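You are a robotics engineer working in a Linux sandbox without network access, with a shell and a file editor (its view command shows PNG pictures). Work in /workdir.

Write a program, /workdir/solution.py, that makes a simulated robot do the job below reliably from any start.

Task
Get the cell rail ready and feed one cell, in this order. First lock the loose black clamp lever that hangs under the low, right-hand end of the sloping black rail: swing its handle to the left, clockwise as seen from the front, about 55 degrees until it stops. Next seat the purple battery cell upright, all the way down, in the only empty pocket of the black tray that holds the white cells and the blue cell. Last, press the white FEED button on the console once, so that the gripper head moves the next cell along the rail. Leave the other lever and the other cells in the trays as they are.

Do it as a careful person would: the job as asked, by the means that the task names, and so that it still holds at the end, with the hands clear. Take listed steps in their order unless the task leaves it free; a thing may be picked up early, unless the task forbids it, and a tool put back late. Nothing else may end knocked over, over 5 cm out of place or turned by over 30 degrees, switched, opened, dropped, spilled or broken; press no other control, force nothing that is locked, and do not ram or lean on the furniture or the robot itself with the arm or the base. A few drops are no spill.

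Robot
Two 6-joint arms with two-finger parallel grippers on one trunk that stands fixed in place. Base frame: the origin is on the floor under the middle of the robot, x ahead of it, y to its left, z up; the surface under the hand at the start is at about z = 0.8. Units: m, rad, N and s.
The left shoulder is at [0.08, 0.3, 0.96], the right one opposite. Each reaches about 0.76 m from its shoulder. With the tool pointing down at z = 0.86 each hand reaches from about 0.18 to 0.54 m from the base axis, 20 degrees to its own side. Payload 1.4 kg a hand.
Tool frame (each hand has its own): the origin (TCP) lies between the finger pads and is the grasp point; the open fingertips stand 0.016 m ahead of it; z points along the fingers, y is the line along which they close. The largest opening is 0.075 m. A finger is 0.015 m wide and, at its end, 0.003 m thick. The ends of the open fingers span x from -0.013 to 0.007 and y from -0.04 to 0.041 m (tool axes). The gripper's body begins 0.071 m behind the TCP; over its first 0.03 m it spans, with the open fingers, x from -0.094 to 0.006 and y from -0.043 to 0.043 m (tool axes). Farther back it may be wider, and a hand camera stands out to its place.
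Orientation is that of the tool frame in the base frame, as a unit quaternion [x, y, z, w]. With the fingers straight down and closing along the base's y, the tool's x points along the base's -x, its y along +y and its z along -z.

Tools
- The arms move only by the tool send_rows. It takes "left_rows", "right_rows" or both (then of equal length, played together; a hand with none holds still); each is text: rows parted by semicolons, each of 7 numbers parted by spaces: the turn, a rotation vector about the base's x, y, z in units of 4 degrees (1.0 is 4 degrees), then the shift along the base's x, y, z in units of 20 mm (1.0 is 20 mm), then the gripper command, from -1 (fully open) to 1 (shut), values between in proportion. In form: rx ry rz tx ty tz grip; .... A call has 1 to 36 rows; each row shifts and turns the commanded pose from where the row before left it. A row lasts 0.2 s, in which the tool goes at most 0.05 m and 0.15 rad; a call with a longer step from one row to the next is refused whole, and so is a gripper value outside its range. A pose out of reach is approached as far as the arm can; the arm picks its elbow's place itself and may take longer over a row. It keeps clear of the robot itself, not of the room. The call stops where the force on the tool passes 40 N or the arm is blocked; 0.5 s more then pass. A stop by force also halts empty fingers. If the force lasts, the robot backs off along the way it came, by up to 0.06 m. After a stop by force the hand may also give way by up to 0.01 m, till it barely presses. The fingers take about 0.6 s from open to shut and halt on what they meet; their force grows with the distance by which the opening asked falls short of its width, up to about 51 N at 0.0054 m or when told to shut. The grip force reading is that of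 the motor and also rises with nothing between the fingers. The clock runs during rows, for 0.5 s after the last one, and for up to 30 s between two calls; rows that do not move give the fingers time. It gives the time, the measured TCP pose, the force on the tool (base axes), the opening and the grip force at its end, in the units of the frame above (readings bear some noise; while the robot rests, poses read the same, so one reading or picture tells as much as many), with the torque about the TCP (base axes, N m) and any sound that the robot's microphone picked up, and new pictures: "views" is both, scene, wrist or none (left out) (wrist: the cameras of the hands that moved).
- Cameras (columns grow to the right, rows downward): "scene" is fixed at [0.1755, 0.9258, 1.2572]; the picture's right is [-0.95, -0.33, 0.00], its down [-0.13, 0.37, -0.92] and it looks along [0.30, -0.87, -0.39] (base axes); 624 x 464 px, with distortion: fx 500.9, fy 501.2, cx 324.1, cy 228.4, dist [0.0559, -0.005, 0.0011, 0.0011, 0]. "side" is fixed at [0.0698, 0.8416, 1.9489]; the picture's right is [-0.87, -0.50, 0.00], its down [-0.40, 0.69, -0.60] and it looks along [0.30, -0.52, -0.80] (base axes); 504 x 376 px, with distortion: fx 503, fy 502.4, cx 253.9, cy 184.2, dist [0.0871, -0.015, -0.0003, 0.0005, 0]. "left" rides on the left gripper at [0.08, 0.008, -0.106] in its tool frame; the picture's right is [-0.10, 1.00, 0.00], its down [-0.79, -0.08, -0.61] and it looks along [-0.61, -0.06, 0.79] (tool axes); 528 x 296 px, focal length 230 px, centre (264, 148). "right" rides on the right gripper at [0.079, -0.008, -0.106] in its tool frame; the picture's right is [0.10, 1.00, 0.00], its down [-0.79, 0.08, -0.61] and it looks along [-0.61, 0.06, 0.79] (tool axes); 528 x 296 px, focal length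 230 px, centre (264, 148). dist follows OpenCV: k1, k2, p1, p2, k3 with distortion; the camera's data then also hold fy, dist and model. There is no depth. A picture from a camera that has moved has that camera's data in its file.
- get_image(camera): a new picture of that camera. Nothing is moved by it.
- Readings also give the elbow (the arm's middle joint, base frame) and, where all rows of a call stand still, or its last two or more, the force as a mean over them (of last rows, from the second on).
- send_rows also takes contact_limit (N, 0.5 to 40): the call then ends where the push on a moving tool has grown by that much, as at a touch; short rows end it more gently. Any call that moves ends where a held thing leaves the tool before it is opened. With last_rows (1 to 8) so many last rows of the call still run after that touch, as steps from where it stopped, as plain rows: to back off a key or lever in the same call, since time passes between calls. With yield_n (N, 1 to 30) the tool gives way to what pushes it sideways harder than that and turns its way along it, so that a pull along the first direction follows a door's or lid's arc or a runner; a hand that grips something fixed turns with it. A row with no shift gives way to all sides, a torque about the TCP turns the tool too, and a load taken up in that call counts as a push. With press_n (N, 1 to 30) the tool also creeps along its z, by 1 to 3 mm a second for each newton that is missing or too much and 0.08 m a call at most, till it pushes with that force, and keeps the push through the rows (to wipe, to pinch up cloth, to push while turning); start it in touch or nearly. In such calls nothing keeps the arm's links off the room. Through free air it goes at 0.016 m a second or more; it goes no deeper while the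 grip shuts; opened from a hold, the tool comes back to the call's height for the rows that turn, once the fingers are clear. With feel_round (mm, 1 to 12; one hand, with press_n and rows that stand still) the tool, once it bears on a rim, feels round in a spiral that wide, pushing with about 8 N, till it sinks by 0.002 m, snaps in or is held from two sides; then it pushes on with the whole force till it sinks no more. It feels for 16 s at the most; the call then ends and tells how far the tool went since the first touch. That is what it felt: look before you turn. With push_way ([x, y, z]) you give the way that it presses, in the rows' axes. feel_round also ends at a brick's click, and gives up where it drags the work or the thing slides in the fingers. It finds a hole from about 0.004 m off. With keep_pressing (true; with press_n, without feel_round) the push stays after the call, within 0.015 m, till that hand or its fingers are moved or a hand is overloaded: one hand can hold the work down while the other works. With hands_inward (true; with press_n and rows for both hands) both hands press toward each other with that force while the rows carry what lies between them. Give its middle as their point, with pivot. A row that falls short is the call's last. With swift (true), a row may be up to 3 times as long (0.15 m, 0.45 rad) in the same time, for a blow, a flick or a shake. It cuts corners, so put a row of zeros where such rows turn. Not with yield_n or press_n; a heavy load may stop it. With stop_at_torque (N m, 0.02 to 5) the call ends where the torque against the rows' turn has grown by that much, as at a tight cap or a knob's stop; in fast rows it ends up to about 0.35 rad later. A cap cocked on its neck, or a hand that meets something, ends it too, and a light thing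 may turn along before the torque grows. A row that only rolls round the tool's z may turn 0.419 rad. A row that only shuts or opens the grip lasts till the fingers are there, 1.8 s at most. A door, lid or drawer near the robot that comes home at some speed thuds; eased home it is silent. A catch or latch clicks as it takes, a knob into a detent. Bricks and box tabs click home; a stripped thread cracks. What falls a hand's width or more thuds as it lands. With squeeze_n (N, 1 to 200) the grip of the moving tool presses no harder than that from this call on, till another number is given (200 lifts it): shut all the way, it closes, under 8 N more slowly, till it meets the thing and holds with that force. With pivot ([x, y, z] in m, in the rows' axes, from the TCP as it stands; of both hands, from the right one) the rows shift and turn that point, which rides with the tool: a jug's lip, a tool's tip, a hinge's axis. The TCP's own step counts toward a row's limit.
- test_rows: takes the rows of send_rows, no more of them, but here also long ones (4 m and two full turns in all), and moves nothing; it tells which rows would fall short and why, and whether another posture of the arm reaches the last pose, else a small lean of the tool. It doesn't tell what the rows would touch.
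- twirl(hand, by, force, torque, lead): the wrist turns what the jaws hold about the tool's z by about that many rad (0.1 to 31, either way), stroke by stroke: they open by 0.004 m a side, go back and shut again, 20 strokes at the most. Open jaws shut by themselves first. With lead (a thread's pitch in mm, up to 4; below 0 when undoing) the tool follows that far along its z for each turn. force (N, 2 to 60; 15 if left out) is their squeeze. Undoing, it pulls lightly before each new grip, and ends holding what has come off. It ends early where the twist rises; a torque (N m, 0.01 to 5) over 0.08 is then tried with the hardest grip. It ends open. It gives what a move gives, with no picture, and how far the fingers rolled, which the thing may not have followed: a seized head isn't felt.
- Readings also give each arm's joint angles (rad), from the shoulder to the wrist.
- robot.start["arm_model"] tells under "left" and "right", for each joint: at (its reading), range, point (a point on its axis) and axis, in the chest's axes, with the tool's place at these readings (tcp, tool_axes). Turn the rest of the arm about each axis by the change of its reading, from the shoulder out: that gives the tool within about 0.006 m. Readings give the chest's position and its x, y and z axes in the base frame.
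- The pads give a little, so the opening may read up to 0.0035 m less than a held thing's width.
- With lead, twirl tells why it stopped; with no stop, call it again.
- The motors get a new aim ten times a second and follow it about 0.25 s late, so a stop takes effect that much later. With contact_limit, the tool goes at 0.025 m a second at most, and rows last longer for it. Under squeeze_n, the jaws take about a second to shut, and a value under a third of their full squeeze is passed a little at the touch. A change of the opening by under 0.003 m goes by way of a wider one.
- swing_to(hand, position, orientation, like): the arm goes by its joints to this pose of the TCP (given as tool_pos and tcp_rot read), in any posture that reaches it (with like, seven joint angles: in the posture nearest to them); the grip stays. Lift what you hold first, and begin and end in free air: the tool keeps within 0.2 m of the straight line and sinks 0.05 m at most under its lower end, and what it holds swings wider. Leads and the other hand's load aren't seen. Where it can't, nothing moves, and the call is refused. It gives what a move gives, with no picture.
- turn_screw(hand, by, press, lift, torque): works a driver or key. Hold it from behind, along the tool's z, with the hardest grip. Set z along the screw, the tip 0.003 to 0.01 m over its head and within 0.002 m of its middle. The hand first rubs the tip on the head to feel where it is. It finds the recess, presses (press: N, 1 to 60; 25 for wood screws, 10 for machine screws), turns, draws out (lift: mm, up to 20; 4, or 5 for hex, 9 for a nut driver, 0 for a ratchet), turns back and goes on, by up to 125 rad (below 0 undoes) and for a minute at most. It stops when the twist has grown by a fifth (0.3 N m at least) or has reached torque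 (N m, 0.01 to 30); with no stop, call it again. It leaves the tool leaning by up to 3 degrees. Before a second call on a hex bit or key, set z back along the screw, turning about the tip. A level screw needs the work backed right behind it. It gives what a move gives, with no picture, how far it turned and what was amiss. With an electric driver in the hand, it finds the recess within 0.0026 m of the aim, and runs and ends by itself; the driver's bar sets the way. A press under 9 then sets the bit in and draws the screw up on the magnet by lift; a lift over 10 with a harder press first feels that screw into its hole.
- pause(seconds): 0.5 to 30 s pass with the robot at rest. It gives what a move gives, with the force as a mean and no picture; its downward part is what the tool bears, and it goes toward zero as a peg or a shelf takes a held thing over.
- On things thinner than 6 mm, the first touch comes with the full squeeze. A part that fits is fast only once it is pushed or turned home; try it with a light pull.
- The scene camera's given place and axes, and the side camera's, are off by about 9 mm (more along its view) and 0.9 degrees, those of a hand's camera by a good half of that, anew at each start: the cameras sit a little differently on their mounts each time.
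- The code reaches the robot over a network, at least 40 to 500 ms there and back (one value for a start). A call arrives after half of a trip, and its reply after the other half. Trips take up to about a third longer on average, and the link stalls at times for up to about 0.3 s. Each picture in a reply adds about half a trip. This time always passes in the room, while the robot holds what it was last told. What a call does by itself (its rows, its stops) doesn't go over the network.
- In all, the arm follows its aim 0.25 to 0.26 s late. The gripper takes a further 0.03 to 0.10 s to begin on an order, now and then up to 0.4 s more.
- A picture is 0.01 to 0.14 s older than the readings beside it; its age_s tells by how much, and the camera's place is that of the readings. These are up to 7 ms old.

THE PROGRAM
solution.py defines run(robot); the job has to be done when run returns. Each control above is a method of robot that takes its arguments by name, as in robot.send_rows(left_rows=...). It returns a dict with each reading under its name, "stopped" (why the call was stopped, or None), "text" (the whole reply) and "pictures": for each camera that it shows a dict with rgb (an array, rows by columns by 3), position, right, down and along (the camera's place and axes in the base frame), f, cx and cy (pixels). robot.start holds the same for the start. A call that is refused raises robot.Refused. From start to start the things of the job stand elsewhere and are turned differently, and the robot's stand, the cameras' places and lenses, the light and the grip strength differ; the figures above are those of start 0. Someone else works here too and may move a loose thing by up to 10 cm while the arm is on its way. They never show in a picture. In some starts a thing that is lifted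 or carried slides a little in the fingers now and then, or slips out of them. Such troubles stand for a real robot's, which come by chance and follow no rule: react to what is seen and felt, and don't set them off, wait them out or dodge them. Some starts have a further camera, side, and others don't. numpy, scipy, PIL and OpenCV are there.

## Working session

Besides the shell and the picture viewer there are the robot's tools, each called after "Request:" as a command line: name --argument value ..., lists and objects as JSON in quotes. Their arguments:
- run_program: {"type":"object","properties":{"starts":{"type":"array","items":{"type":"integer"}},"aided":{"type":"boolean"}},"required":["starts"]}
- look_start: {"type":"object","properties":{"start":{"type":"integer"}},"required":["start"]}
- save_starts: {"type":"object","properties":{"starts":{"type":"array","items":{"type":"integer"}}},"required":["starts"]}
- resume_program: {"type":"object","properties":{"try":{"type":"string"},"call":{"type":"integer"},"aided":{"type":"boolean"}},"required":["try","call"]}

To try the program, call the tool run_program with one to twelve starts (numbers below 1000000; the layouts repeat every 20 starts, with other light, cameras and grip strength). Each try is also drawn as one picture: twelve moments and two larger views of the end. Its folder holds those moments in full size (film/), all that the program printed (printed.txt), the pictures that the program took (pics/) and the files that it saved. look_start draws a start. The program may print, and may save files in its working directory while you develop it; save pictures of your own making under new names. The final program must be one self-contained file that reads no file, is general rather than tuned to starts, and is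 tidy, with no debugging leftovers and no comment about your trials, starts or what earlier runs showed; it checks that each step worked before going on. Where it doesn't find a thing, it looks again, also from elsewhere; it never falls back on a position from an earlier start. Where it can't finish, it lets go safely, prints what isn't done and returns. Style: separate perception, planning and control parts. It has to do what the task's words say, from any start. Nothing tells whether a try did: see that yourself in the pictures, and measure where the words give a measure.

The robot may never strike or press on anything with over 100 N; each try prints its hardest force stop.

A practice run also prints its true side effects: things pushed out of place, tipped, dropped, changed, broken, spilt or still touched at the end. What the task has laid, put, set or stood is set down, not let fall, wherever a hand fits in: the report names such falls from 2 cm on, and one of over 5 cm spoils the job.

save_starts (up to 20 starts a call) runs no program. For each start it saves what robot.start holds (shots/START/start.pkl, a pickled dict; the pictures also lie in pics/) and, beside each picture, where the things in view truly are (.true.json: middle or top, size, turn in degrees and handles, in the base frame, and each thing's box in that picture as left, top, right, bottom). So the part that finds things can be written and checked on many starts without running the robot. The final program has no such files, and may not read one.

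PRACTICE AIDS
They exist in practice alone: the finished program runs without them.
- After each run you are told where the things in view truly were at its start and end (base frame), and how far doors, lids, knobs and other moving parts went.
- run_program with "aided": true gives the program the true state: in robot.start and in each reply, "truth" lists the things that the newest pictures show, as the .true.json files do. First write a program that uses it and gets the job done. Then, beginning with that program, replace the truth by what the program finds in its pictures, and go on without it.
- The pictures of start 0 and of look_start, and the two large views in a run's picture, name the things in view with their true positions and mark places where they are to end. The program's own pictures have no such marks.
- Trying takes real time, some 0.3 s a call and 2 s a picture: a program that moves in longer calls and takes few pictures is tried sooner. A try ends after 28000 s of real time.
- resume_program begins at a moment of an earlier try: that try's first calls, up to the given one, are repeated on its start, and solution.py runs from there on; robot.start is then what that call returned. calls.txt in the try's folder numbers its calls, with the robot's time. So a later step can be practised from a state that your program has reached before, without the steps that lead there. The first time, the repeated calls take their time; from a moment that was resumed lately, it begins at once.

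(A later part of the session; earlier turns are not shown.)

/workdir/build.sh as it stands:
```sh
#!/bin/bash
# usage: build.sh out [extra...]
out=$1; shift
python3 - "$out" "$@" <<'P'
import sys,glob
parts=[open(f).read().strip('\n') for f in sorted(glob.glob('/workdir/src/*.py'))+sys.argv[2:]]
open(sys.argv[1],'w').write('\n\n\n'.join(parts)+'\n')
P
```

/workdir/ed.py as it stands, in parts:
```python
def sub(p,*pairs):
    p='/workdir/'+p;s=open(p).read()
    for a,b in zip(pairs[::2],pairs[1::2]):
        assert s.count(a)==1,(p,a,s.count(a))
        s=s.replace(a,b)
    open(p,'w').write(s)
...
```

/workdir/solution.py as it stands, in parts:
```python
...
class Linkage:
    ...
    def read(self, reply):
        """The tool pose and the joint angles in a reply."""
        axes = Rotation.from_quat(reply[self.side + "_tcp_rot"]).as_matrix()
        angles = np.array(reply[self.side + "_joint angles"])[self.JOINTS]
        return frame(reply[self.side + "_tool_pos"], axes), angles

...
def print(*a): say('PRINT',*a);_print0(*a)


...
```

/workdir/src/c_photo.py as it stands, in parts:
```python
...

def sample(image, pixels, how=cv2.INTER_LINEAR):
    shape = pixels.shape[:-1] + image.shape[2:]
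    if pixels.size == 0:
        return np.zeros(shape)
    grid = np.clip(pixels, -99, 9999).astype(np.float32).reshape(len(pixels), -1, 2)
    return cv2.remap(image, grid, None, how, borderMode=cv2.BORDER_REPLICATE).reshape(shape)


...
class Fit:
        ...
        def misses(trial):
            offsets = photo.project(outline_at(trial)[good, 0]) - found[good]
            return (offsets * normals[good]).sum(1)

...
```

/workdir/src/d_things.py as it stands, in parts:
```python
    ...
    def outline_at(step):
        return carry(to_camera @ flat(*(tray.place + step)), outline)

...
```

View /workdir/runs/026_start2/film.png

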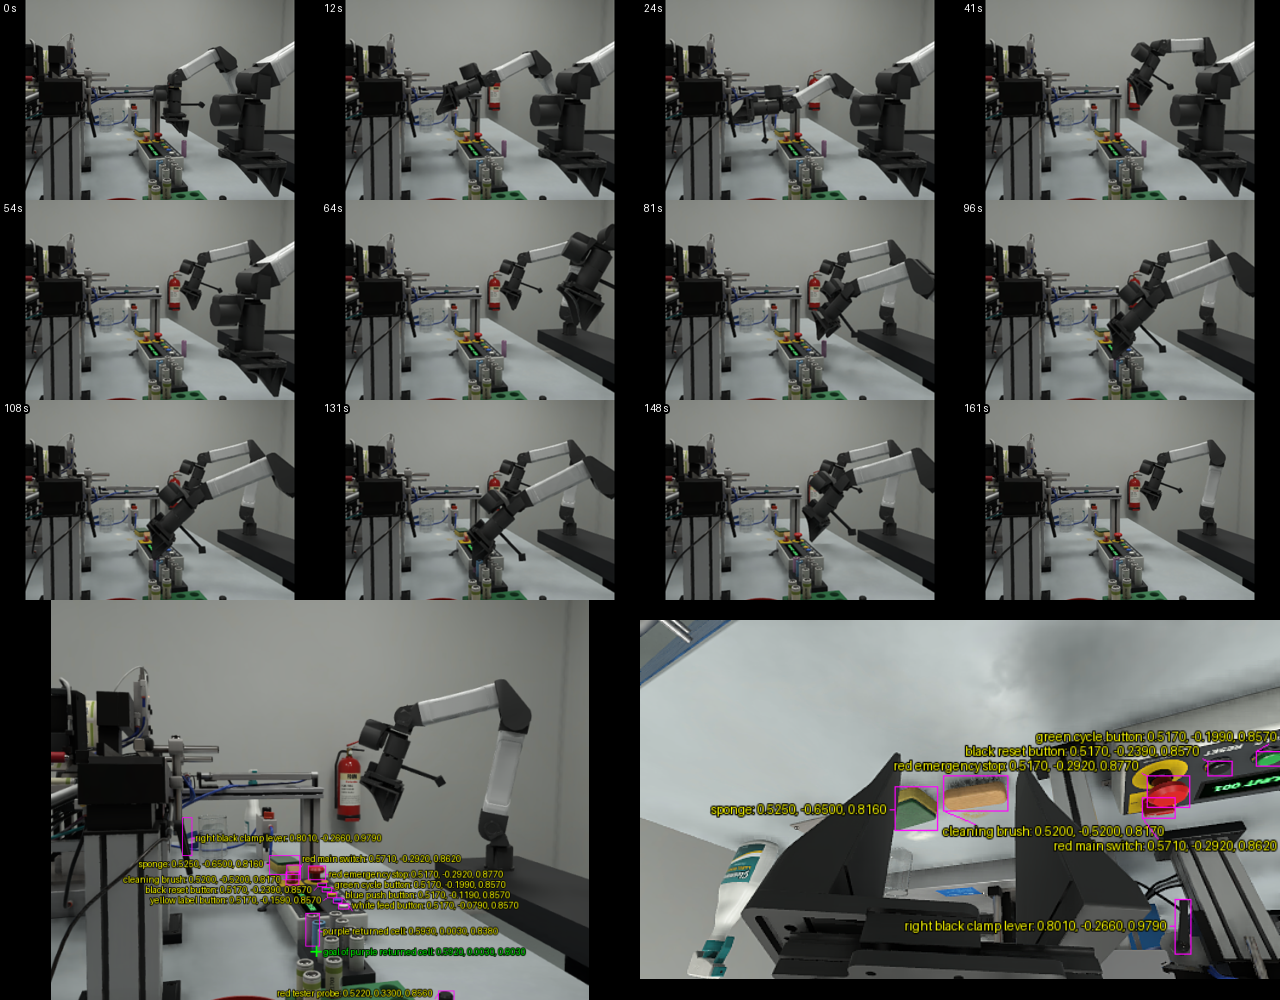

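```bash
cd /workdir && ./build.sh solution.py && python3 - <<'P'
import ast,re
s=open('solution.py').read();t=ast.parse(s)
names=set()
for n in ast.walk(t):
    if isinstance(n,(ast.FunctionDef,ast.ClassDef)): names.add(n.name)
    if isinstance(n,ast.Name) and isinstance(n.ctx,ast.Store): names.add(n.id)
    if isinstance(n,ast.Attribute) and isinstance(n.ctx,ast.Store): names.add(n.attr)
    if isinstance(n,ast.alias): names.add(n.asname or n.name)
print('unused',[n for n in names if len(re.findall(r'\b'+n+r'\b',s))<2])
for f in ast.walk(t):
    if isinstance(f,ast.FunctionDef):
        st={n.id for n in ast.walk(f) if isinstance(n,ast.Name) and isinstance(n.ctx,ast.Store)}|{a.arg for a in f.args.args}
        ld={n.id for n in ast.walk(f) if isinstance(n,ast.Name) and isinstance(n.ctx,ast.Load)}
        if st-ld-{'_'}: print(f.name,st-ld-{'_'})
print(len(s.splitlines()))
P
grep -n -i -E "truth|trial|start [0-9]|debug|pickle|open\(|TODO|run [0-9]" solution.py; grep -n "#" solution.py | grep -v "# ====" | cut -c1-130
```

```text
unused ['run']
1699
536:        def misses(trial):
537:            offsets = photo.project(outline_at(trial)[good, 0]) - found[good]
28:# Geometry
156:# Shapes
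157:#
158:# An outline is an array of point pairs. Each pair is a sample on an edge and a point just
159:# beyond it along that edge; the darker side is on the right for one who looks along the edge.
167:LEVER_LOOSE, LEVER_LOCKED = -38.0, 17.0     # degrees from straight down, toward the left
169:# Corners of a finger: tool x, distance outward from its pad, tool z.
174:# Points spread over the gripper's body, the wrist and the camera, in tool axes.
284:           block(-0.013, 0.013, -0.173, 0.013, 0, 0.063),       # row of buttons
285:           block(-0.022, 0.076, -0.236, -0.190, 0, 0.092)]      # emergency stop and main switch
286:MACHINE = CONSOLE + [block(-0.036, 0.050, -0.353, -0.269, 0, 0.012),        # pusher's foot,
287:                     block(-0.026, 0.030, -0.334, -0.288, 0, 0.232),        # pillar
288:                     block(-0.045, 0.300, -0.360, -0.265, 0.230, 0.300),    # and beam
289:                     block(0.283, 0.450, -0.700, 0.290, 0, 0.230),          # pillars, labeller
290:                     block(0.262, 0.450, -0.300, 0.290, 0.140, 0.450),      # rail and levers
291:                     block(0.150, 0.262, 0.020, 0.045, 0.305, 0.330)]       # sensor arm
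399:# Perception
503:    glare = 0.11        # bright areas bleed into dark ones by about this many pixels
593:    PLAY = 0.002        # rad of backlash in each joint
714:CAP_MARK = 0.02     # a cap marks more than this, a cell's plain bottom less
881:# Planning
887:# Where the fingers have a cell's axis: to hold it standing, to hold it lying, to drag it.
890:LIFT = 0.04 * Z     # from where the hand works to where its routes begin and end
892:# The way to the lever leads over the console and past the pusher; it ends with a view of it.
896:LEVER_GATE = tool_pose((0.243, -0.195, 0.175), 0, 68)   # the camera is past the console here
898:# Places to search, the likeliest first, and free places in front of the console.
933:# From the most to the least: room to spare, bend of the elbow, opening of the fingers.
1155:# Control
1159:BRISK, STEADY, SLOW = 0.13, 0.06, 0.025     # speeds
1209:                step = gap(last, aim).round(4)      # as fine as the robot takes a row
1286:# The job
1289:# Where the cell is aimed in turn, ahead and left of where the pocket seems to be.
1317:        self.last_seen = IN_FRONT   # where to look for the cell first
1318:        self.hold = None            # the cell in tool axes, while it is in the hand
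1324:    # Getting about
1380:    # The lever
1431:    # The cell
1659:    # The button
```

```bash
cd /workdir && python3 - <<'P'
from ed import *
sub('src/c_photo.py','def misses(trial):','def misses(guess):','outline_at(trial)[good','outline_at(guess)[good',
'''def sample(image,''','''CAP_MARK = 0.02     # a cap's ring has more contrast than this, a cell's plain bottom less


def sample(image,''')
sub('src/d_things.py','''CAP_MARK = 0.02     # a cap marks more than this, a cell's plain bottom less


''','')
P
./build.sh solution.py && python3 -m py_compile solution.py && cp solution.py /tmp/final_a.py && md5sum solution.py
```

```text
6590c14672d0a85a1bd19d57cbebb10e  solution.py
```

Request:
run_program --starts '[1100,2201,3302,4403,5504,6605,7706,8807,9908,11009]'

```text
start 1100: the program ran to its end; ended at 107 s after 44 calls; force stops 0; side effects: none; picture: runs/027_start1100/film.png
truly, at the start (base frame, m): right black clamp lever middle [0.801, 0.217, 0.982], turned to 55.0 degrees (shut 0.0, open 55.0); purple returned cell middle [0.336, 0.317, 0.835], turned -24.0 degrees; black infeed tray pocket eight top [0.432, 0.503, 0.803], turned -90.0 degrees; white feed button middle [0.517, 0.421, 0.857], slid to -0.0 (shut 0.0, open 0.003); green cycle button middle [0.517, 0.301, 0.857], slid to -0.0 (shut 0.0, open 0.003); black reset button middle [0.517, 0.261, 0.857], slid to -0.0 (shut 0.0, open 0.003); yellow label button middle [0.517, 0.341, 0.857], slid to -0.0 (shut 0.0, open 0.003); blue push button middle [0.517, 0.381, 0.857], slid to -0.0 (shut 0.0, open 0.003); red emergency stop middle [0.517, 0.208, 0.877], slid to 0.0 (shut 0.0, open 0.006); red air valve middle [0.544, -0.312, 0.935], turned to 90.0 degrees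 (shut 0.0, open 90.0); black pressure knob middle [0.544, -0.357, 0.942], turned to 250.0 degrees (shut 0.0, open 300.0); red main switch middle [0.571, 0.208, 0.862], turned to 90.0 degrees (shut 0.0, open 90.0); sponge middle [0.525, -0.15, 0.816]; new cell middle [0.394, 0.503, 0.838], turned -61.0 degrees; new cell middle [0.394, 0.541, 0.838], turned -99.0 degrees; blue returned cell middle [0.432, 0.541, 0.838], turned -70.0 degrees
truly, at the end (base frame, m): right black clamp lever middle [0.801, 0.234, 0.979], turned to -0.0 degrees (shut 0.0, open 55.0); purple returned cell middle [0.433, 0.503, 0.838], turned 6.0 degrees; black infeed tray pocket eight top [0.432, 0.503, 0.803], turned -90.0 degrees; white feed button middle [0.517, 0.421, 0.857], slid to -0.0 (shut 0.0, open 0.003); new cell middle [0.394, 0.503, 0.838], turned -61.0 degrees; red air valve middle [0.544, -0.312, 0.935], turned to 90.0 degrees (shut 0.0, open 90.0); new cell middle [0.394, 0.541, 0.838], turned -99.0 degrees; black pressure knob middle [0.544, -0.357, 0.942], turned to 250.0 degrees (shut 0.0, open 300.0); blue returned cell middle [0.432, 0.54, 0.838], turned -71.0 degrees; new cell middle [0.394, 0.579, 0.838], turned 94.0 degrees; black infeed tray middle [0.413, 0.56, 0.813], turned -90.0 degrees; new cell middle [0.432, 0.579, 0.838], turned 46.0 degrees; new cell middle [0.394, 0.617, 0.838], turned -110.0 degrees; blue push button middle [0.517, 0.381, 0.857], slid to -0.0 (shut 0.0, open 0.003); new cell middle [0.432, 0.617, 0.838], turned 129.0 degrees; yellow label button middle [0.517, 0.341, 0.857], slid to -0.0 (shut 0.0, open 0.003)
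truly, parts that move: right black clamp lever turns from 0 (shut) to 55 (open) degrees: 55 at the start, 0 to 55 on the way, -0 at the end; white feed button slides from 0 (shut) to 3 (open) mm: -0 at the start, -0 to 3 on the way, -0 at the end; green cycle button slides from 0 (shut) to 3 (open) mm: -0 at the start, -0 to -0 on the way, -0 at the end; black reset button slides from 0 (shut) to 3 (open) mm: -0 at the start, -0 to -0 on the way, -0 at the end; yellow label button slides from 0 (shut) to 3 (open) mm: -0 at the start, -0 to -0 on the way, -0 at the end; blue push button slides from 0 (shut) to 3 (open) mm: -0 at the start, -0 to -0 on the way, -0 at the end; red emergency stop slides from 0 (shut) to 6 (open) mm: 0 at the start, 0 to 0 on the way, 0 at the end; red air valve turns from 0 (shut) to 90 (open) degrees: 90 at the start, 90 to 90 on the way, 90 at the end
Done: lock the clamp lever.
Done: seat the purple cell.
Done: press FEED.

start 2201: the program ran to its end; ended at 119 s after 45 calls; force stops 0; side effects: none; picture: runs/027_start2201/film.png
truly, at the start (base frame, m): right black clamp lever middle [0.801, -0.283, 0.982], turned to 55.0 degrees (shut 0.0, open 55.0); purple returned cell middle [0.287, -0.221, 0.835], turned 16.0 degrees; black infeed tray pocket eight top [0.473, 0.003, 0.803], turned -90.0 degrees; white feed button middle [0.517, -0.079, 0.857], slid to -0.0 (shut 0.0, open 0.003); red emergency stop middle [0.517, -0.292, 0.877], slid to 0.0 (shut 0.0, open 0.006); red tester probe middle [0.522, 0.33, 0.856], slid to 0.0 (shut 0.0, open 0.013); black reset button middle [0.517, -0.239, 0.857], slid to -0.0 (shut 0.0, open 0.003); green finished tray middle [0.471, 0.21, 0.813], turned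 -90.0 degrees; labelled cell middle [0.49, 0.191, 0.838], turned -161.0 degrees; green cycle button middle [0.517, -0.199, 0.857], slid to -0.0 (shut 0.0, open 0.003); labelled cell middle [0.528, 0.229, 0.838], turned -27.0 degrees; red main switch middle [0.571, -0.292, 0.862], turned to 90.0 degrees (shut 0.0, open 90.0); labelled cell middle [0.528, 0.191, 0.838], turned -136.0 degrees; yellow label button middle [0.517, -0.159, 0.857], slid to -0.0 (shut 0.0, open 0.003); tester contact pin middle [0.522, 0.438, 0.854], slid to -0.0 (shut 0.0, open 0.004); new cell middle [0.435, 0.117, 0.838], turned -110.0 degrees
truly, at the end (base frame, m): right black clamp lever middle [0.801, -0.266, 0.979], turned to -0.0 degrees (shut 0.0, open 55.0); purple returned cell middle [0.473, 0.004, 0.838], turned 33.0 degrees; black infeed tray pocket eight top [0.473, 0.003, 0.803], turned -90.0 degrees; white feed button middle [0.517, -0.079, 0.857], slid to -0.0 (shut 0.0, open 0.003); red tester probe middle [0.522, 0.33, 0.856], slid to 0.0 (shut 0.0, open 0.013); green finished tray middle [0.471, 0.21, 0.813], turned -90.0 degrees; labelled cell middle [0.49, 0.191, 0.838], turned -161.0 degrees; labelled cell middle [0.528, 0.229, 0.838], turned -27.0 degrees; labelled cell middle [0.528, 0.191, 0.838], turned -136.0 degrees; tester contact pin middle [0.522, 0.438, 0.854], slid to -0.0 (shut 0.0, open 0.004); new cell middle [0.435, 0.117, 0.838], turned -110.0 degrees; new cell middle [0.473, 0.117, 0.838], turned 129.0 degrees; green test button middle [0.603, 0.322, 0.845], slid to -0.0 (shut 0.0, open 0.003); new cell middle [0.435, 0.079, 0.838], turned 94.0 degrees; new cell middle [0.473, 0.079, 0.838], turned 46.0 degrees; black infeed tray middle [0.454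, 0.06, 0.813], turned -90.0 degrees
truly, parts that move: right black clamp lever turns from 0 (shut) to 55 (open) degrees: 55 at the start, -0 to 55 on the way, -0 at the end; white feed button slides from 0 (shut) to 3 (open) mm: -0 at the start, -0 to 3 on the way, -0 at the end; red emergency stop slides from 0 (shut) to 6 (open) mm: 0 at the start, 0 to 0 on the way, 0 at the end; red tester probe slides from 0 (shut) to 13 (open) mm: 0 at the start, 0 to 0 on the way, 0 at the end; black reset button slides from 0 (shut) to 3 (open) mm: -0 at the start, -0 to -0 on the way, -0 at the end; green cycle button slides from 0 (shut) to 3 (open) mm: -0 at the start, -0 to -0 on the way, -0 at the end; red main switch turns from 0 (shut) to 90 (open) degrees: 90 at the start, 90 to 90 on the way, 90 at the end; yellow label button slides from 0 (shut) to 3 (open) mm: -0 at the start, -0 to -0 on the way, -0 at the end
Done: lock the clamp lever.
Done: seat the purple cell.
Done: press FEED.

start 3302: the program ran to its end; ended at 122 s after 48 calls; force stops 0; side effects: none; picture: runs/027_start3302/film.png
truly, at the start (base frame, m): right black clamp lever middle [0.801, -0.283, 0.982], turned to 55.0 degrees (shut 0.0, open 55.0); purple returned cell middle [0.427, -0.203, 0.835], turned -129.0 degrees; black infeed tray pocket eight top [0.592, 0.003, 0.803], turned -90.0 degrees; white feed button middle [0.517, -0.079, 0.857], slid to -0.0 (shut 0.0, open 0.003); red emergency stop middle [0.517, -0.292, 0.877], slid to 0.0 (shut 0.0, open 0.006); red tester probe middle [0.522, 0.33, 0.856], slid to 0.0 (shut 0.0, open 0.013); black reset button middle [0.517, -0.239, 0.857], slid to -0.0 (shut 0.0, open 0.003); green cycle button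 middle [0.517, -0.199, 0.857], slid to -0.0 (shut 0.0, open 0.003); red main switch middle [0.571, -0.292, 0.862], turned to 90.0 degrees (shut 0.0, open 90.0); yellow label button middle [0.517, -0.159, 0.857], slid to -0.0 (shut 0.0, open 0.003); green test button middle [0.603, 0.322, 0.845], slid to -0.0 (shut 0.0, open 0.003); blue push button middle [0.517, -0.119, 0.857], slid to -0.0 (shut 0.0, open 0.003); green finished tray middle [0.59, 0.21, 0.813], turned -90.0 degrees; new cell middle [0.554, 0.117, 0.838], turned -110.0 degrees; cleaning brush middle [0.52, -0.52, 0.817], turned -96.0 degrees; labelled cell middle [0.647, 0.229, 0.838], turned -27.0 degrees
truly, at the end (base frame, m): right black clamp lever middle [0.801, -0.266, 0.979], turned to -0.0 degrees (shut 0.0, open 55.0); purple returned cell middle [0.593, 0.004, 0.838], turned -114.0 degrees; black infeed tray pocket eight top [0.592, 0.003, 0.803], turned -90.0 degrees; white feed button middle [0.517, -0.079, 0.857], slid to -0.0 (shut 0.0, open 0.003); red tester probe middle [0.522, 0.33, 0.856], slid to 0.0 (shut 0.0, open 0.013); green test button middle [0.603, 0.322, 0.845], slid to -0.0 (shut 0.0, open 0.003); green finished tray middle [0.59, 0.21, 0.813], turned -90.0 degrees; new cell middle [0.554, 0.117, 0.838], turned -110.0 degrees; labelled cell middle [0.647, 0.229, 0.838], turned -27.0 degrees; new cell middle [0.592, 0.117, 0.838], turned 129.0 degrees; new cell middle [0.554, 0.079, 0.838], turned 94.0 degrees; labelled cell middle [0.647, 0.191, 0.838], turned -136.0 degrees; orange charge button middle [0.52, 0.552, 0.845], slid to -0.0 (shut 0.0, open 0.003); red emergency stop middle [0.517, -0.292, 0.877], slid to 0.0 (shut 0.0, open 0.006); cleaning brush middle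 [0.52, -0.52, 0.817], turned -96.0 degrees; new cell middle [0.592, 0.079, 0.838], turned 46.0 degrees
truly, parts that move: right black clamp lever turns from 0 (shut) to 55 (open) degrees: 55 at the start, -0 to 55 on the way, -0 at the end; white feed button slides from 0 (shut) to 3 (open) mm: -0 at the start, -0 to 3 on the way, -0 at the end; red emergency stop slides from 0 (shut) to 6 (open) mm: 0 at the start, 0 to 0 on the way, 0 at the end; red tester probe slides from 0 (shut) to 13 (open) mm: 0 at the start, 0 to 0 on the way, 0 at the end; black reset button slides from 0 (shut) to 3 (open) mm: -0 at the start, -0 to -0 on the way, -0 at the end; green cycle button slides from 0 (shut) to 3 (open) mm: -0 at the start, -0 to -0 on the way, -0 at the end; red main switch turns from 0 (shut) to 90 (open) degrees: 90 at the start, 90 to 90 on the way, 90 at the end; yellow label button slides from 0 (shut) to 3 (open) mm: -0 at the start, -0 to -0 on the way, -0 at the end
Done: lock the clamp lever.
Done: seat the purple cell.
Done: press FEED.

start 4403: the program ran to its end; ended at 116 s after 46 calls; force stops 0; side effects: none; picture: runs/027_start4403/film.png
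truly, at the start (base frame, m): right black clamp lever middle [0.801, -0.383, 0.982], turned to 55.0 degrees (shut 0.0, open 55.0); purple returned cell middle [0.294, -0.104, 0.835], turned -63.0 degrees; black infeed tray pocket eight top [0.499, -0.097, 0.803], turned -90.0 degrees; white feed button middle [0.517, -0.179, 0.857], slid to -0.0 (shut 0.0, open 0.003); green cycle button middle [0.517, -0.299, 0.857], slid to -0.0 (shut 0.0, open 0.003); black reset button middle [0.517, -0.339, 0.857], slid to -0.0 (shut 0.0, open 0.003); yellow label button middle [0.517, -0.259, 0.857], slid to -0.0 (shut 0.0, open 0.003); tester contact pin middle [0.522, 0.338, 0.854], slid to -0.0 (shut 0.0, open 0.004); red tester probe middle [0.522, 0.23, 0.856], slid to 0.0 (shut 0.0, open 0.013); blue push button middle [0.517, -0.219, 0.857], slid to -0.0 (shut 0.0, open 0.003); red emergency stop middle [0.517, -0.392, 0.877], slid to 0.0 (shut 0.0, open 0.006); orange charge button middle [0.52, 0.452, 0.845], slid to -0.0 (shut 0.0, open 0.003); red main switch middle [0.571, -0.392, 0.862], turned to 90.0 degrees (shut 0.0, open 90.0); new cell middle [0.461, -0.097, 0.838], turned -61.0 degrees; green test button middle [0.603, 0.222, 0.845], slid to -0.0 (shut 0.0, open 0.003); green finished tray middle [0.497, 0.11, 0.813], turned -90.0 degrees
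truly, at the end (base frame, m): right black clamp lever middle [0.801, -0.366, 0.979], turned to 0.0 degrees (shut 0.0, open 55.0); purple returned cell middle [0.5, -0.096, 0.838], turned -74.0 degrees; white feed button middle [0.517, -0.179, 0.857], slid to -0.0 (shut 0.0, open 0.003); tester contact pin middle [0.522, 0.338, 0.854], slid to -0.0 (shut 0.0, open 0.004); red tester probe middle [0.522, 0.23, 0.856], slid to 0.0 (shut 0.0, open 0.013); orange charge button middle [0.52, 0.452, 0.845], slid to -0.0 (shut 0.0, open 0.003); green test button middle [0.603, 0.222, 0.845], slid to -0.0 (shut 0.0, open 0.003); green finished tray middle [0.497, 0.11, 0.813], turned -90.0 degrees; labelled cell middle [0.554, 0.129, 0.838], turned -27.0 degrees; labelled cell middle [0.516, 0.091, 0.838], turned -161.0 degrees; red charger probe middle [0.518, 0.521, 0.856], slid to 0.0 (shut 0.0, open 0.013); labelled cell middle [0.554, 0.091, 0.838], turned -136.0 degrees; red emergency stop middle [0.517, -0.392, 0.877], slid to 0.0 (shut 0.0, open 0.006); black charge dial middle [0.597, 0.472, 0.849], turned to 0.0 degrees (shut 0.0, open 90.0); black reset button middle [0.517, -0.339, 0.857], slid to -0.0 (shut 0.0, open 0.003); new cell middle [0.461, 0.017, 0.838], turned -110.0 degrees
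truly, parts that move: right black clamp lever turns from 0 (shut) to 55 (open) degrees: 55 at the start, -0 to 55 on the way, 0 at the end; white feed button slides from 0 (shut) to 3 (open) mm: -0 at the start, -0 to 3 on the way, -0 at the end; green cycle button slides from 0 (shut) to 3 (open) mm: -0 at the start, -0 to -0 on the way, -0 at the end; black reset button slides from 0 (shut) to 3 (open) mm: -0 at the start, -0 to -0 on the way, -0 at the end; yellow label button slides from 0 (shut) to 3 (open) mm: -0 at the start, -0 to -0 on the way, -0 at the end; tester contact pin slides from 0 (shut) to 4 (open) mm: -0 at the start, -0 to -0 on the way, -0 at the end; red tester probe slides from 0 (shut) to 13 (open) mm: 0 at the start, 0 to 0 on the way, 0 at the end; blue push button slides from 0 (shut) to 3 (open) mm: -0 at the start, -0 to -0 on the way, -0 at the end
Done: lock the clamp lever.
Done: seat the purple cell.
Done: press FEED.

start 5504: the program ran to its end; ended at 113 s after 44 calls; force stops 0; side effects: none; picture: runs/027_start5504/film.png
truly, at the start (base frame, m): right black clamp lever middle [0.801, -0.283, 0.982], turned to 55.0 degrees (shut 0.0, open 55.0); purple returned cell middle [0.27, -0.057, 0.835], turned 29.0 degrees; black infeed tray pocket eight top [0.484, 0.003, 0.803], turned -90.0 degrees; white feed button middle [0.517, -0.079, 0.857], slid to -0.0 (shut 0.0, open 0.003); red emergency stop middle [0.517, -0.292, 0.877], slid to 0.0 (shut 0.0, open 0.006); red tester probe middle [0.522, 0.33, 0.856], slid to 0.0 (shut 0.0, open 0.013); black reset button middle [0.517, -0.239, 0.857], slid to -0.0 (shut 0.0, open 0.003); green finished tray middle [0.482, 0.21, 0.813], turned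 -90.0 degrees; labelled cell middle [0.501, 0.191, 0.838], turned -161.0 degrees; green cycle button middle [0.517, -0.199, 0.857], slid to -0.0 (shut 0.0, open 0.003); labelled cell middle [0.539, 0.229, 0.838], turned -27.0 degrees; red main switch middle [0.571, -0.292, 0.862], turned to 90.0 degrees (shut 0.0, open 90.0); labelled cell middle [0.539, 0.191, 0.838], turned -136.0 degrees; yellow label button middle [0.517, -0.159, 0.857], slid to -0.0 (shut 0.0, open 0.003); new cell middle [0.446, 0.117, 0.838], turned -110.0 degrees; new cell middle [0.484, 0.117, 0.838], turned 129.0 degrees
truly, at the end (base frame, m): right black clamp lever middle [0.801, -0.266, 0.979], turned to -0.0 degrees (shut 0.0, open 55.0); purple returned cell middle [0.483, 0.004, 0.838], turned 15.0 degrees; black infeed tray pocket eight top [0.484, 0.003, 0.803], turned -90.0 degrees; white feed button middle [0.517, -0.079, 0.857], slid to -0.0 (shut 0.0, open 0.003); red tester probe middle [0.522, 0.33, 0.856], slid to 0.0 (shut 0.0, open 0.013); green finished tray middle [0.482, 0.21, 0.813], turned -90.0 degrees; labelled cell middle [0.501, 0.191, 0.838], turned -161.0 degrees; labelled cell middle [0.539, 0.229, 0.838], turned -27.0 degrees; labelled cell middle [0.539, 0.191, 0.838], turned -136.0 degrees; new cell middle [0.446, 0.117, 0.838], turned -110.0 degrees; new cell middle [0.484, 0.117, 0.838], turned 129.0 degrees; green test button middle [0.603, 0.322, 0.845], slid to -0.0 (shut 0.0, open 0.003); new cell middle [0.446, 0.079, 0.838], turned 94.0 degrees; new cell middle [0.484, 0.079, 0.838], turned 46.0 degrees; black infeed tray middle [0.465, 0.06, 0.813], turned -90.0 degrees; new cell middle [0.446, 0.041, 0.838], turned -99.0 degrees
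truly, parts that move: right black clamp lever turns from 0 (shut) to 55 (open) degrees: 55 at the start, -0 to 55 on the way, -0 at the end; white feed button slides from 0 (shut) to 3 (open) mm: -0 at the start, -0 to 3 on the way, -0 at the end; red emergency stop slides from 0 (shut) to 6 (open) mm: 0 at the start, 0 to 0 on the way, 0 at the end; red tester probe slides from 0 (shut) to 13 (open) mm: 0 at the start, 0 to 0 on the way, 0 at the end; black reset button slides from 0 (shut) to 3 (open) mm: -0 at the start, -0 to -0 on the way, -0 at the end; green cycle button slides from 0 (shut) to 3 (open) mm: -0 at the start, -0 to -0 on the way, -0 at the end; red main switch turns from 0 (shut) to 90 (open) degrees: 90 at the start, 90 to 90 on the way, 90 at the end; yellow label button slides from 0 (shut) to 3 (open) mm: -0 at the start, -0 to -0 on the way, -0 at the end
Done: lock the clamp lever.
Done: seat the purple cell.
Done: press FEED.

start 6605: the program ran to its end; ended at 116 s after 46 calls; force stops 0; side effects: none; picture: runs/027_start6605/film.png
truly, at the start (base frame, m): right black clamp lever middle [0.801, -0.383, 0.982], turned to 55.0 degrees (shut 0.0, open 55.0); purple returned cell middle [0.373, -0.306, 0.835], turned 26.0 degrees; black infeed tray pocket eight top [0.62, -0.097, 0.803], turned -90.0 degrees; white feed button middle [0.517, -0.179, 0.857], slid to -0.0 (shut 0.0, open 0.003); green cycle button middle [0.517, -0.299, 0.857], slid to -0.0 (shut 0.0, open 0.003); yellow label button middle [0.517, -0.259, 0.857], slid to -0.0 (shut 0.0, open 0.003); black reset button middle [0.517, -0.339, 0.857], slid to -0.0 (shut 0.0, open 0.003); tester contact pin middle [0.522, 0.338, 0.854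], slid to -0.0 (shut 0.0, open 0.004); blue push button middle [0.517, -0.219, 0.857], slid to -0.0 (shut 0.0, open 0.003); red tester probe middle [0.522, 0.23, 0.856], slid to 0.0 (shut 0.0, open 0.013); red emergency stop middle [0.517, -0.392, 0.877], slid to 0.0 (shut 0.0, open 0.006); orange charge button middle [0.52, 0.452, 0.845], slid to -0.0 (shut 0.0, open 0.003); red main switch middle [0.571, -0.392, 0.862], turned to 90.0 degrees (shut 0.0, open 90.0); green test button middle [0.603, 0.222, 0.845], slid to -0.0 (shut 0.0, open 0.003); red charger probe middle [0.518, 0.521, 0.856], slid to 0.0 (shut 0.0, open 0.013); black charge dial middle [0.597, 0.472, 0.849], turned to 0.0 degrees (shut 0.0, open 90.0)
truly, at the end (base frame, m): right black clamp lever middle [0.801, -0.366, 0.979], turned to -0.0 degrees (shut 0.0, open 55.0); purple returned cell middle [0.621, -0.097, 0.838], turned 52.0 degrees; black infeed tray pocket eight top [0.62, -0.097, 0.803], turned -90.0 degrees; white feed button middle [0.517, -0.179, 0.857], slid to -0.0 (shut 0.0, open 0.003); tester contact pin middle [0.522, 0.338, 0.854], slid to -0.0 (shut 0.0, open 0.004); red tester probe middle [0.522, 0.23, 0.856], slid to 0.0 (shut 0.0, open 0.013); orange charge button middle [0.52, 0.452, 0.845], slid to -0.0 (shut 0.0, open 0.003); green test button middle [0.603, 0.222, 0.845], slid to -0.0 (shut 0.0, open 0.003); red emergency stop middle [0.517, -0.392, 0.877], slid to 0.0 (shut 0.0, open 0.006); red charger probe middle [0.518, 0.521, 0.856], slid to 0.0 (shut 0.0, open 0.013); black reset button middle [0.517, -0.339, 0.857], slid to -0.0 (shut 0.0, open 0.003); black charge dial middle [0.597, 0.472, 0.849], turned to 0.0 degrees (shut 0.0, open 90.0); green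 cycle button middle [0.517, -0.299, 0.857], slid to -0.0 (shut 0.0, open 0.003); red main switch middle [0.571, -0.392, 0.862], turned to 90.0 degrees (shut 0.0, open 90.0); amber charger hood middle [0.518, 0.573, 0.873], turned to -0.0 degrees (shut 0.0, open 80.0); yellow label button middle [0.517, -0.259, 0.857], slid to -0.0 (shut 0.0, open 0.003)
truly, parts that move: right black clamp lever turns from 0 (shut) to 55 (open) degrees: 55 at the start, -0 to 55 on the way, -0 at the end; white feed button slides from 0 (shut) to 3 (open) mm: -0 at the start, -0 to 3 on the way, -0 at the end; green cycle button slides from 0 (shut) to 3 (open) mm: -0 at the start, -0 to -0 on the way, -0 at the end; yellow label button slides from 0 (shut) to 3 (open) mm: -0 at the start, -0 to -0 on the way, -0 at the end; black reset button slides from 0 (shut) to 3 (open) mm: -0 at the start, -0 to -0 on the way, -0 at the end; tester contact pin slides from 0 (shut) to 4 (open) mm: -0 at the start, -0 to -0 on the way, -0 at the end; blue push button slides from 0 (shut) to 3 (open) mm: -0 at the start, -0 to -0 on the way, -0 at the end; red tester probe slides from 0 (shut) to 13 (open) mm: 0 at the start, 0 to 0 on the way, 0 at the end
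Done: lock the clamp lever.
Done: seat the purple cell.
Done: press FEED.

start 7706: the program ran to its end; ended at 115 s after 41 calls; force stops 0; side effects: none; picture: runs/027_start7706/film.png
truly, at the start (base frame, m): right black clamp lever middle [0.801, -0.383, 0.982], turned to 55.0 degrees (shut 0.0, open 55.0); purple returned cell middle [0.283, -0.15, 0.835], turned 0.0 degrees; black infeed tray pocket eight top [0.413, -0.097, 0.803], turned -90.0 degrees; white feed button middle [0.517, -0.179, 0.857], slid to -0.0 (shut 0.0, open 0.003); green cycle button middle [0.517, -0.299, 0.857], slid to -0.0 (shut 0.0, open 0.003); black reset button middle [0.517, -0.339, 0.857], slid to -0.0 (shut 0.0, open 0.003); yellow label button middle [0.517, -0.259, 0.857], slid to -0.0 (shut 0.0, open 0.003); tester contact pin middle [0.522, 0.338, 0.854], slid to -0.0 (shut 0.0, open 0.004); red tester probe middle [0.522, 0.23, 0.856], slid to 0.0 (shut 0.0, open 0.013); blue push button middle [0.517, -0.219, 0.857], slid to -0.0 (shut 0.0, open 0.003); red emergency stop middle [0.517, -0.392, 0.877], slid to 0.0 (shut 0.0, open 0.006); labelled cell middle [0.468, 0.129, 0.838], turned -27.0 degrees; red main switch middle [0.571, -0.392, 0.862], turned to 90.0 degrees (shut 0.0, open 90.0); orange charge button middle [0.52, 0.452, 0.845], slid to -0.0 (shut 0.0, open 0.003); green finished tray middle [0.411, 0.11, 0.813], turned -90.0 degrees; new cell middle [0.375, -0.097, 0.838], turned -61.0 degrees
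truly, at the end (base frame, m): right black clamp lever middle [0.801, -0.366, 0.979], turned to -0.0 degrees (shut 0.0, open 55.0); purple returned cell middle [0.412, -0.098, 0.838], turned -4.0 degrees; white feed button middle [0.517, -0.179, 0.857], slid to -0.0 (shut 0.0, open 0.003); tester contact pin middle [0.522, 0.338, 0.854], slid to -0.0 (shut 0.0, open 0.004); red tester probe middle [0.522, 0.23, 0.856], slid to 0.0 (shut 0.0, open 0.013); labelled cell middle [0.468, 0.129, 0.838], turned -27.0 degrees; orange charge button middle [0.52, 0.452, 0.845], slid to -0.0 (shut 0.0, open 0.003); green finished tray middle [0.411, 0.11, 0.813], turned -90.0 degrees; labelled cell middle [0.43, 0.091, 0.838], turned -161.0 degrees; green test button middle [0.603, 0.222, 0.845], slid to -0.0 (shut 0.0, open 0.003); labelled cell middle [0.468, 0.091, 0.838], turned -136.0 degrees; red emergency stop middle [0.517, -0.392, 0.877], slid to 0.0 (shut 0.0, open 0.006); red charger probe middle [0.518, 0.521, 0.856], slid to 0.0 (shut 0.0, open 0.013); black charge dial middle [0.597, 0.472, 0.849], turned to 0.0 degrees (shut 0.0, open 90.0); black reset button middle [0.517, -0.339, 0.857], slid to -0.0 (shut 0.0, open 0.003); new cell middle [0.413, 0.017, 0.838], turned 129.0 degrees
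truly, parts that move: right black clamp lever turns from 0 (shut) to 55 (open) degrees: 55 at the start, -0 to 55 on the way, -0 at the end; white feed button slides from 0 (shut) to 3 (open) mm: -0 at the start, -0 to 3 on the way, -0 at the end; green cycle button slides from 0 (shut) to 3 (open) mm: -0 at the start, -0 to -0 on the way, -0 at the end; black reset button slides from 0 (shut) to 3 (open) mm: -0 at the start, -0 to -0 on the way, -0 at the end; yellow label button slides from 0 (shut) to 3 (open) mm: -0 at the start, -0 to -0 on the way, -0 at the end; tester contact pin slides from 0 (shut) to 4 (open) mm: -0 at the start, -0 to -0 on the way, -0 at the end; red tester probe slides from 0 (shut) to 13 (open) mm: 0 at the start, 0 to 0 on the way, 0 at the end; blue push button slides from 0 (shut) to 3 (open) mm: -0 at the start, -0 to -0 on the way, -0 at the end
Done: lock the clamp lever.
Done: seat the purple cell.
Done: press FEED.

start 8807: the program ran to its end; ended at 132 s after 47 calls; force stops 0; side effects: none; picture: runs/027_start8807/film.png
truly, at the start (base frame, m): right black clamp lever middle [0.801, -0.383, 0.982], turned to 55.0 degrees (shut 0.0, open 55.0); purple returned cell middle [0.349, -0.24, 0.835], turned 43.0 degrees; black infeed tray pocket eight top [0.595, -0.097, 0.803], turned -90.0 degrees; white feed button middle [0.517, -0.179, 0.857], slid to -0.0 (shut 0.0, open 0.003); green cycle button middle [0.517, -0.299, 0.857], slid to -0.0 (shut 0.0, open 0.003); black reset button middle [0.517, -0.339, 0.857], slid to -0.0 (shut 0.0, open 0.003); yellow label button middle [0.517, -0.259, 0.857], slid to -0.0 (shut 0.0, open 0.003); tester contact pin middle [0.522, 0.338, 0.854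], slid to -0.0 (shut 0.0, open 0.004); red tester probe middle [0.522, 0.23, 0.856], slid to 0.0 (shut 0.0, open 0.013); red emergency stop middle [0.517, -0.392, 0.877], slid to 0.0 (shut 0.0, open 0.006); blue push button middle [0.517, -0.219, 0.857], slid to -0.0 (shut 0.0, open 0.003); red main switch middle [0.571, -0.392, 0.862], turned to 90.0 degrees (shut 0.0, open 90.0); orange charge button middle [0.52, 0.452, 0.845], slid to -0.0 (shut 0.0, open 0.003); green test button middle [0.603, 0.222, 0.845], slid to -0.0 (shut 0.0, open 0.003); red charger probe middle [0.518, 0.521, 0.856], slid to 0.0 (shut 0.0, open 0.013); new cell middle [0.557, -0.097, 0.838], turned -61.0 degrees
truly, at the end (base frame, m): right black clamp lever middle [0.801, -0.366, 0.979], turned to -0.0 degrees (shut 0.0, open 55.0); purple returned cell middle [0.596, -0.097, 0.838], turned 61.0 degrees; black infeed tray pocket eight top [0.595, -0.097, 0.803], turned -90.0 degrees; white feed button middle [0.517, -0.179, 0.857], slid to -0.0 (shut 0.0, open 0.003); tester contact pin middle [0.522, 0.338, 0.854], slid to -0.0 (shut 0.0, open 0.004); red tester probe middle [0.522, 0.23, 0.856], slid to 0.0 (shut 0.0, open 0.013); orange charge button middle [0.52, 0.452, 0.845], slid to -0.0 (shut 0.0, open 0.003); green test button middle [0.603, 0.222, 0.845], slid to -0.0 (shut 0.0, open 0.003); red emergency stop middle [0.517, -0.392, 0.877], slid to 0.0 (shut 0.0, open 0.006); red charger probe middle [0.518, 0.521, 0.856], slid to 0.0 (shut 0.0, open 0.013); black reset button middle [0.517, -0.339, 0.857], slid to -0.0 (shut 0.0, open 0.003); green finished tray middle [0.593, 0.11, 0.813], turned -90.0 degrees; green cycle button middle [0.517, -0.299, 0.857], slid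 to -0.0 (shut 0.0, open 0.003); amber charger hood middle [0.518, 0.573, 0.873], turned to -0.0 degrees (shut 0.0, open 80.0); red main switch middle [0.571, -0.392, 0.862], turned to 90.0 degrees (shut 0.0, open 90.0); labelled cell middle [0.612, 0.091, 0.838], turned -161.0 degrees
truly, parts that move: right black clamp lever turns from 0 (shut) to 55 (open) degrees: 55 at the start, -0 to 55 on the way, -0 at the end; white feed button slides from 0 (shut) to 3 (open) mm: -0 at the start, -0 to 3 on the way, -0 at the end; green cycle button slides from 0 (shut) to 3 (open) mm: -0 at the start, -0 to -0 on the way, -0 at the end; black reset button slides from 0 (shut) to 3 (open) mm: -0 at the start, -0 to -0 on the way, -0 at the end; yellow label button slides from 0 (shut) to 3 (open) mm: -0 at the start, -0 to -0 on the way, -0 at the end; tester contact pin slides from 0 (shut) to 4 (open) mm: -0 at the start, -0 to -0 on the way, -0 at the end; red tester probe slides from 0 (shut) to 13 (open) mm: 0 at the start, 0 to 0 on the way, 0 at the end; red emergency stop slides from 0 (shut) to 6 (open) mm: 0 at the start, 0 to 0 on the way, 0 at the end
Done: lock the clamp lever.
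Done: seat the purple cell.
Done: press FEED.

start 9908: the program ran to its end; ended at 121 s after 45 calls; force stops 0; side effects: none; picture: runs/027_start9908/film.png
truly, at the start (base frame, m): right black clamp lever middle [0.801, -0.383, 0.982], turned to 55.0 degrees (shut 0.0, open 55.0); purple returned cell middle [0.315, -0.229, 0.835], turned -104.0 degrees; black infeed tray pocket eight top [0.512, -0.097, 0.803], turned -90.0 degrees; white feed button middle [0.517, -0.179, 0.857], slid to -0.0 (shut 0.0, open 0.003); green cycle button middle [0.517, -0.299, 0.857], slid to -0.0 (shut 0.0, open 0.003); black reset button middle [0.517, -0.339, 0.857], slid to -0.0 (shut 0.0, open 0.003); yellow label button middle [0.517, -0.259, 0.857], slid to -0.0 (shut 0.0, open 0.003); tester contact pin middle [0.522, 0.338, 0.854], slid to -0.0 (shut 0.0, open 0.004); red tester probe middle [0.522, 0.23, 0.856], slid to 0.0 (shut 0.0, open 0.013); blue push button middle [0.517, -0.219, 0.857], slid to -0.0 (shut 0.0, open 0.003); red emergency stop middle [0.517, -0.392, 0.877], slid to 0.0 (shut 0.0, open 0.006); red main switch middle [0.571, -0.392, 0.862], turned to 90.0 degrees (shut 0.0, open 90.0); orange charge button middle [0.52, 0.452, 0.845], slid to -0.0 (shut 0.0, open 0.003); green test button middle [0.603, 0.222, 0.845], slid to -0.0 (shut 0.0, open 0.003); new cell middle [0.474, -0.097, 0.838], turned -61.0 degrees; green finished tray middle [0.51, 0.11, 0.813], turned -90.0 degrees
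truly, at the end (base frame, m): right black clamp lever middle [0.801, -0.366, 0.979], turned to -0.0 degrees (shut 0.0, open 55.0); purple returned cell middle [0.511, -0.097, 0.838], turned -96.0 degrees; black infeed tray pocket eight top [0.512, -0.097, 0.803], turned -90.0 degrees; white feed button middle [0.517, -0.179, 0.857], slid to -0.0 (shut 0.0, open 0.003); tester contact pin middle [0.522, 0.338, 0.854], slid to -0.0 (shut 0.0, open 0.004); red tester probe middle [0.522, 0.23, 0.856], slid to 0.0 (shut 0.0, open 0.013); orange charge button middle [0.52, 0.452, 0.845], slid to -0.0 (shut 0.0, open 0.003); green test button middle [0.603, 0.222, 0.845], slid to -0.0 (shut 0.0, open 0.003); green finished tray middle [0.51, 0.11, 0.813], turned -90.0 degrees; red emergency stop middle [0.517, -0.392, 0.877], slid to 0.0 (shut 0.0, open 0.006); labelled cell middle [0.567, 0.129, 0.838], turned -27.0 degrees; labelled cell middle [0.529, 0.091, 0.838], turned -161.0 degrees; red charger probe middle [0.518, 0.521, 0.856], slid to 0.0 (shut 0.0, open 0.013); black reset button middle [0.517, -0.339, 0.857], slid to -0.0 (shut 0.0, open 0.003); black charge dial middle [0.597, 0.472, 0.849], turned to 0.0 degrees (shut 0.0, open 90.0); labelled cell middle [0.567, 0.091, 0.838], turned -136.0 degrees
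truly, parts that move: right black clamp lever turns from 0 (shut) to 55 (open) degrees: 55 at the start, -0 to 55 on the way, -0 at the end; white feed button slides from 0 (shut) to 3 (open) mm: -0 at the start, -0 to 3 on the way, -0 at the end; green cycle button slides from 0 (shut) to 3 (open) mm: -0 at the start, -0 to -0 on the way, -0 at the end; black reset button slides from 0 (shut) to 3 (open) mm: -0 at the start, -0 to -0 on the way, -0 at the end; yellow label button slides from 0 (shut) to 3 (open) mm: -0 at the start, -0 to -0 on the way, -0 at the end; tester contact pin slides from 0 (shut) to 4 (open) mm: -0 at the start, -0 to -0 on the way, -0 at the end; red tester probe slides from 0 (shut) to 13 (open) mm: 0 at the start, 0 to 0 on the way, 0 at the end; blue push button slides from 0 (shut) to 3 (open) mm: -0 at the start, -0 to -0 on the way, -0 at the end
Done: lock the clamp lever.
Done: seat the purple cell.
Done: press FEED.

start 11009: the program ran to its end; ended at 102 s after 42 calls; force stops 0; side effects: none; picture: runs/027_start11009/film.png
truly, at the start (base frame, m): right black clamp lever middle [0.801, -0.433, 0.982], turned to 55.0 degrees (shut 0.0, open 55.0); purple returned cell middle [0.291, -0.367, 0.835], turned 63.0 degrees; black infeed tray pocket eight top [0.428, -0.147, 0.803], turned -90.0 degrees; white feed button middle [0.517, -0.229, 0.857], slid to -0.0 (shut 0.0, open 0.003); yellow label button middle [0.517, -0.309, 0.857], slid to -0.0 (shut 0.0, open 0.003); blue push button middle [0.517, -0.269, 0.857], slid to -0.0 (shut 0.0, open 0.003); green cycle button middle [0.517, -0.349, 0.857], slid to -0.0 (shut 0.0, open 0.003); black reset button middle [0.517, -0.389, 0.857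], slid to -0.0 (shut 0.0, open 0.003); new cell middle [0.39, -0.147, 0.838], turned -61.0 degrees; red tester probe middle [0.522, 0.18, 0.856], slid to 0.0 (shut 0.0, open 0.013); red emergency stop middle [0.517, -0.442, 0.877], slid to 0.0 (shut 0.0, open 0.006); new cell middle [0.39, -0.109, 0.838], turned -99.0 degrees; blue returned cell middle [0.428, -0.109, 0.838], turned -70.0 degrees; red charger probe middle [0.518, 0.471, 0.856], slid to 0.0 (shut 0.0, open 0.013); black infeed tray middle [0.409, -0.09, 0.813], turned -90.0 degrees; red main switch middle [0.571, -0.442, 0.862], turned to 90.0 degrees (shut 0.0, open 90.0)
truly, at the end (base frame, m): right black clamp lever middle [0.801, -0.416, 0.979], turned to -0.0 degrees (shut 0.0, open 55.0); purple returned cell middle [0.427, -0.148, 0.838], turned 101.0 degrees; black infeed tray pocket eight top [0.428, -0.147, 0.803], turned -90.0 degrees; white feed button middle [0.517, -0.229, 0.857], slid to -0.0 (shut 0.0, open 0.003); red tester probe middle [0.522, 0.18, 0.856], slid to 0.0 (shut 0.0, open 0.013); red charger probe middle [0.518, 0.471, 0.856], slid to 0.0 (shut 0.0, open 0.013); labelled cell middle [0.483, 0.079, 0.838], turned -27.0 degrees; green test button middle [0.603, 0.172, 0.845], slid to -0.0 (shut 0.0, open 0.003); green finished tray middle [0.426, 0.06, 0.813], turned -90.0 degrees; amber charger hood middle [0.518, 0.523, 0.873], turned to -0.0 degrees (shut 0.0, open 80.0); red emergency stop middle [0.517, -0.442, 0.877], slid to 0.0 (shut 0.0, open 0.006); labelled cell middle [0.445, 0.041, 0.838], turned -161.0 degrees; black reset button middle [0.517, -0.389, 0.857], slid to -0.0 (shut 0.0, open 0.003); labelled cell middle [0.483, 0.041, 0.838], turned -136.0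 degrees; green cycle button middle [0.517, -0.349, 0.857], slid to -0.0 (shut 0.0, open 0.003); yellow label button middle [0.517, -0.309, 0.857], slid to -0.0 (shut 0.0, open 0.003)
truly, parts that move: right black clamp lever turns from 0 (shut) to 55 (open) degrees: 55 at the start, -0 to 55 on the way, -0 at the end; white feed button slides from 0 (shut) to 3 (open) mm: -0 at the start, -0 to 3 on the way, -0 at the end; yellow label button slides from 0 (shut) to 3 (open) mm: -0 at the start, -0 to -0 on the way, -0 at the end; blue push button slides from 0 (shut) to 3 (open) mm: -0 at the start, -0 to -0 on the way, -0 at the end; green cycle button slides from 0 (shut) to 3 (open) mm: -0 at the start, -0 to -0 on the way, -0 at the end; black reset button slides from 0 (shut) to 3 (open) mm: -0 at the start, -0 to -0 on the way, -0 at the end; red tester probe slides from 0 (shut) to 13 (open) mm: 0 at the start, 0 to 0 on the way, 0 at the end; red emergency stop slides from 0 (shut) to 6 (open) mm: 0 at the start, 0 to 0 on the way, 0 at the end
Done: lock the clamp lever.
Done: seat the purple cell.
Done: press FEED.
```

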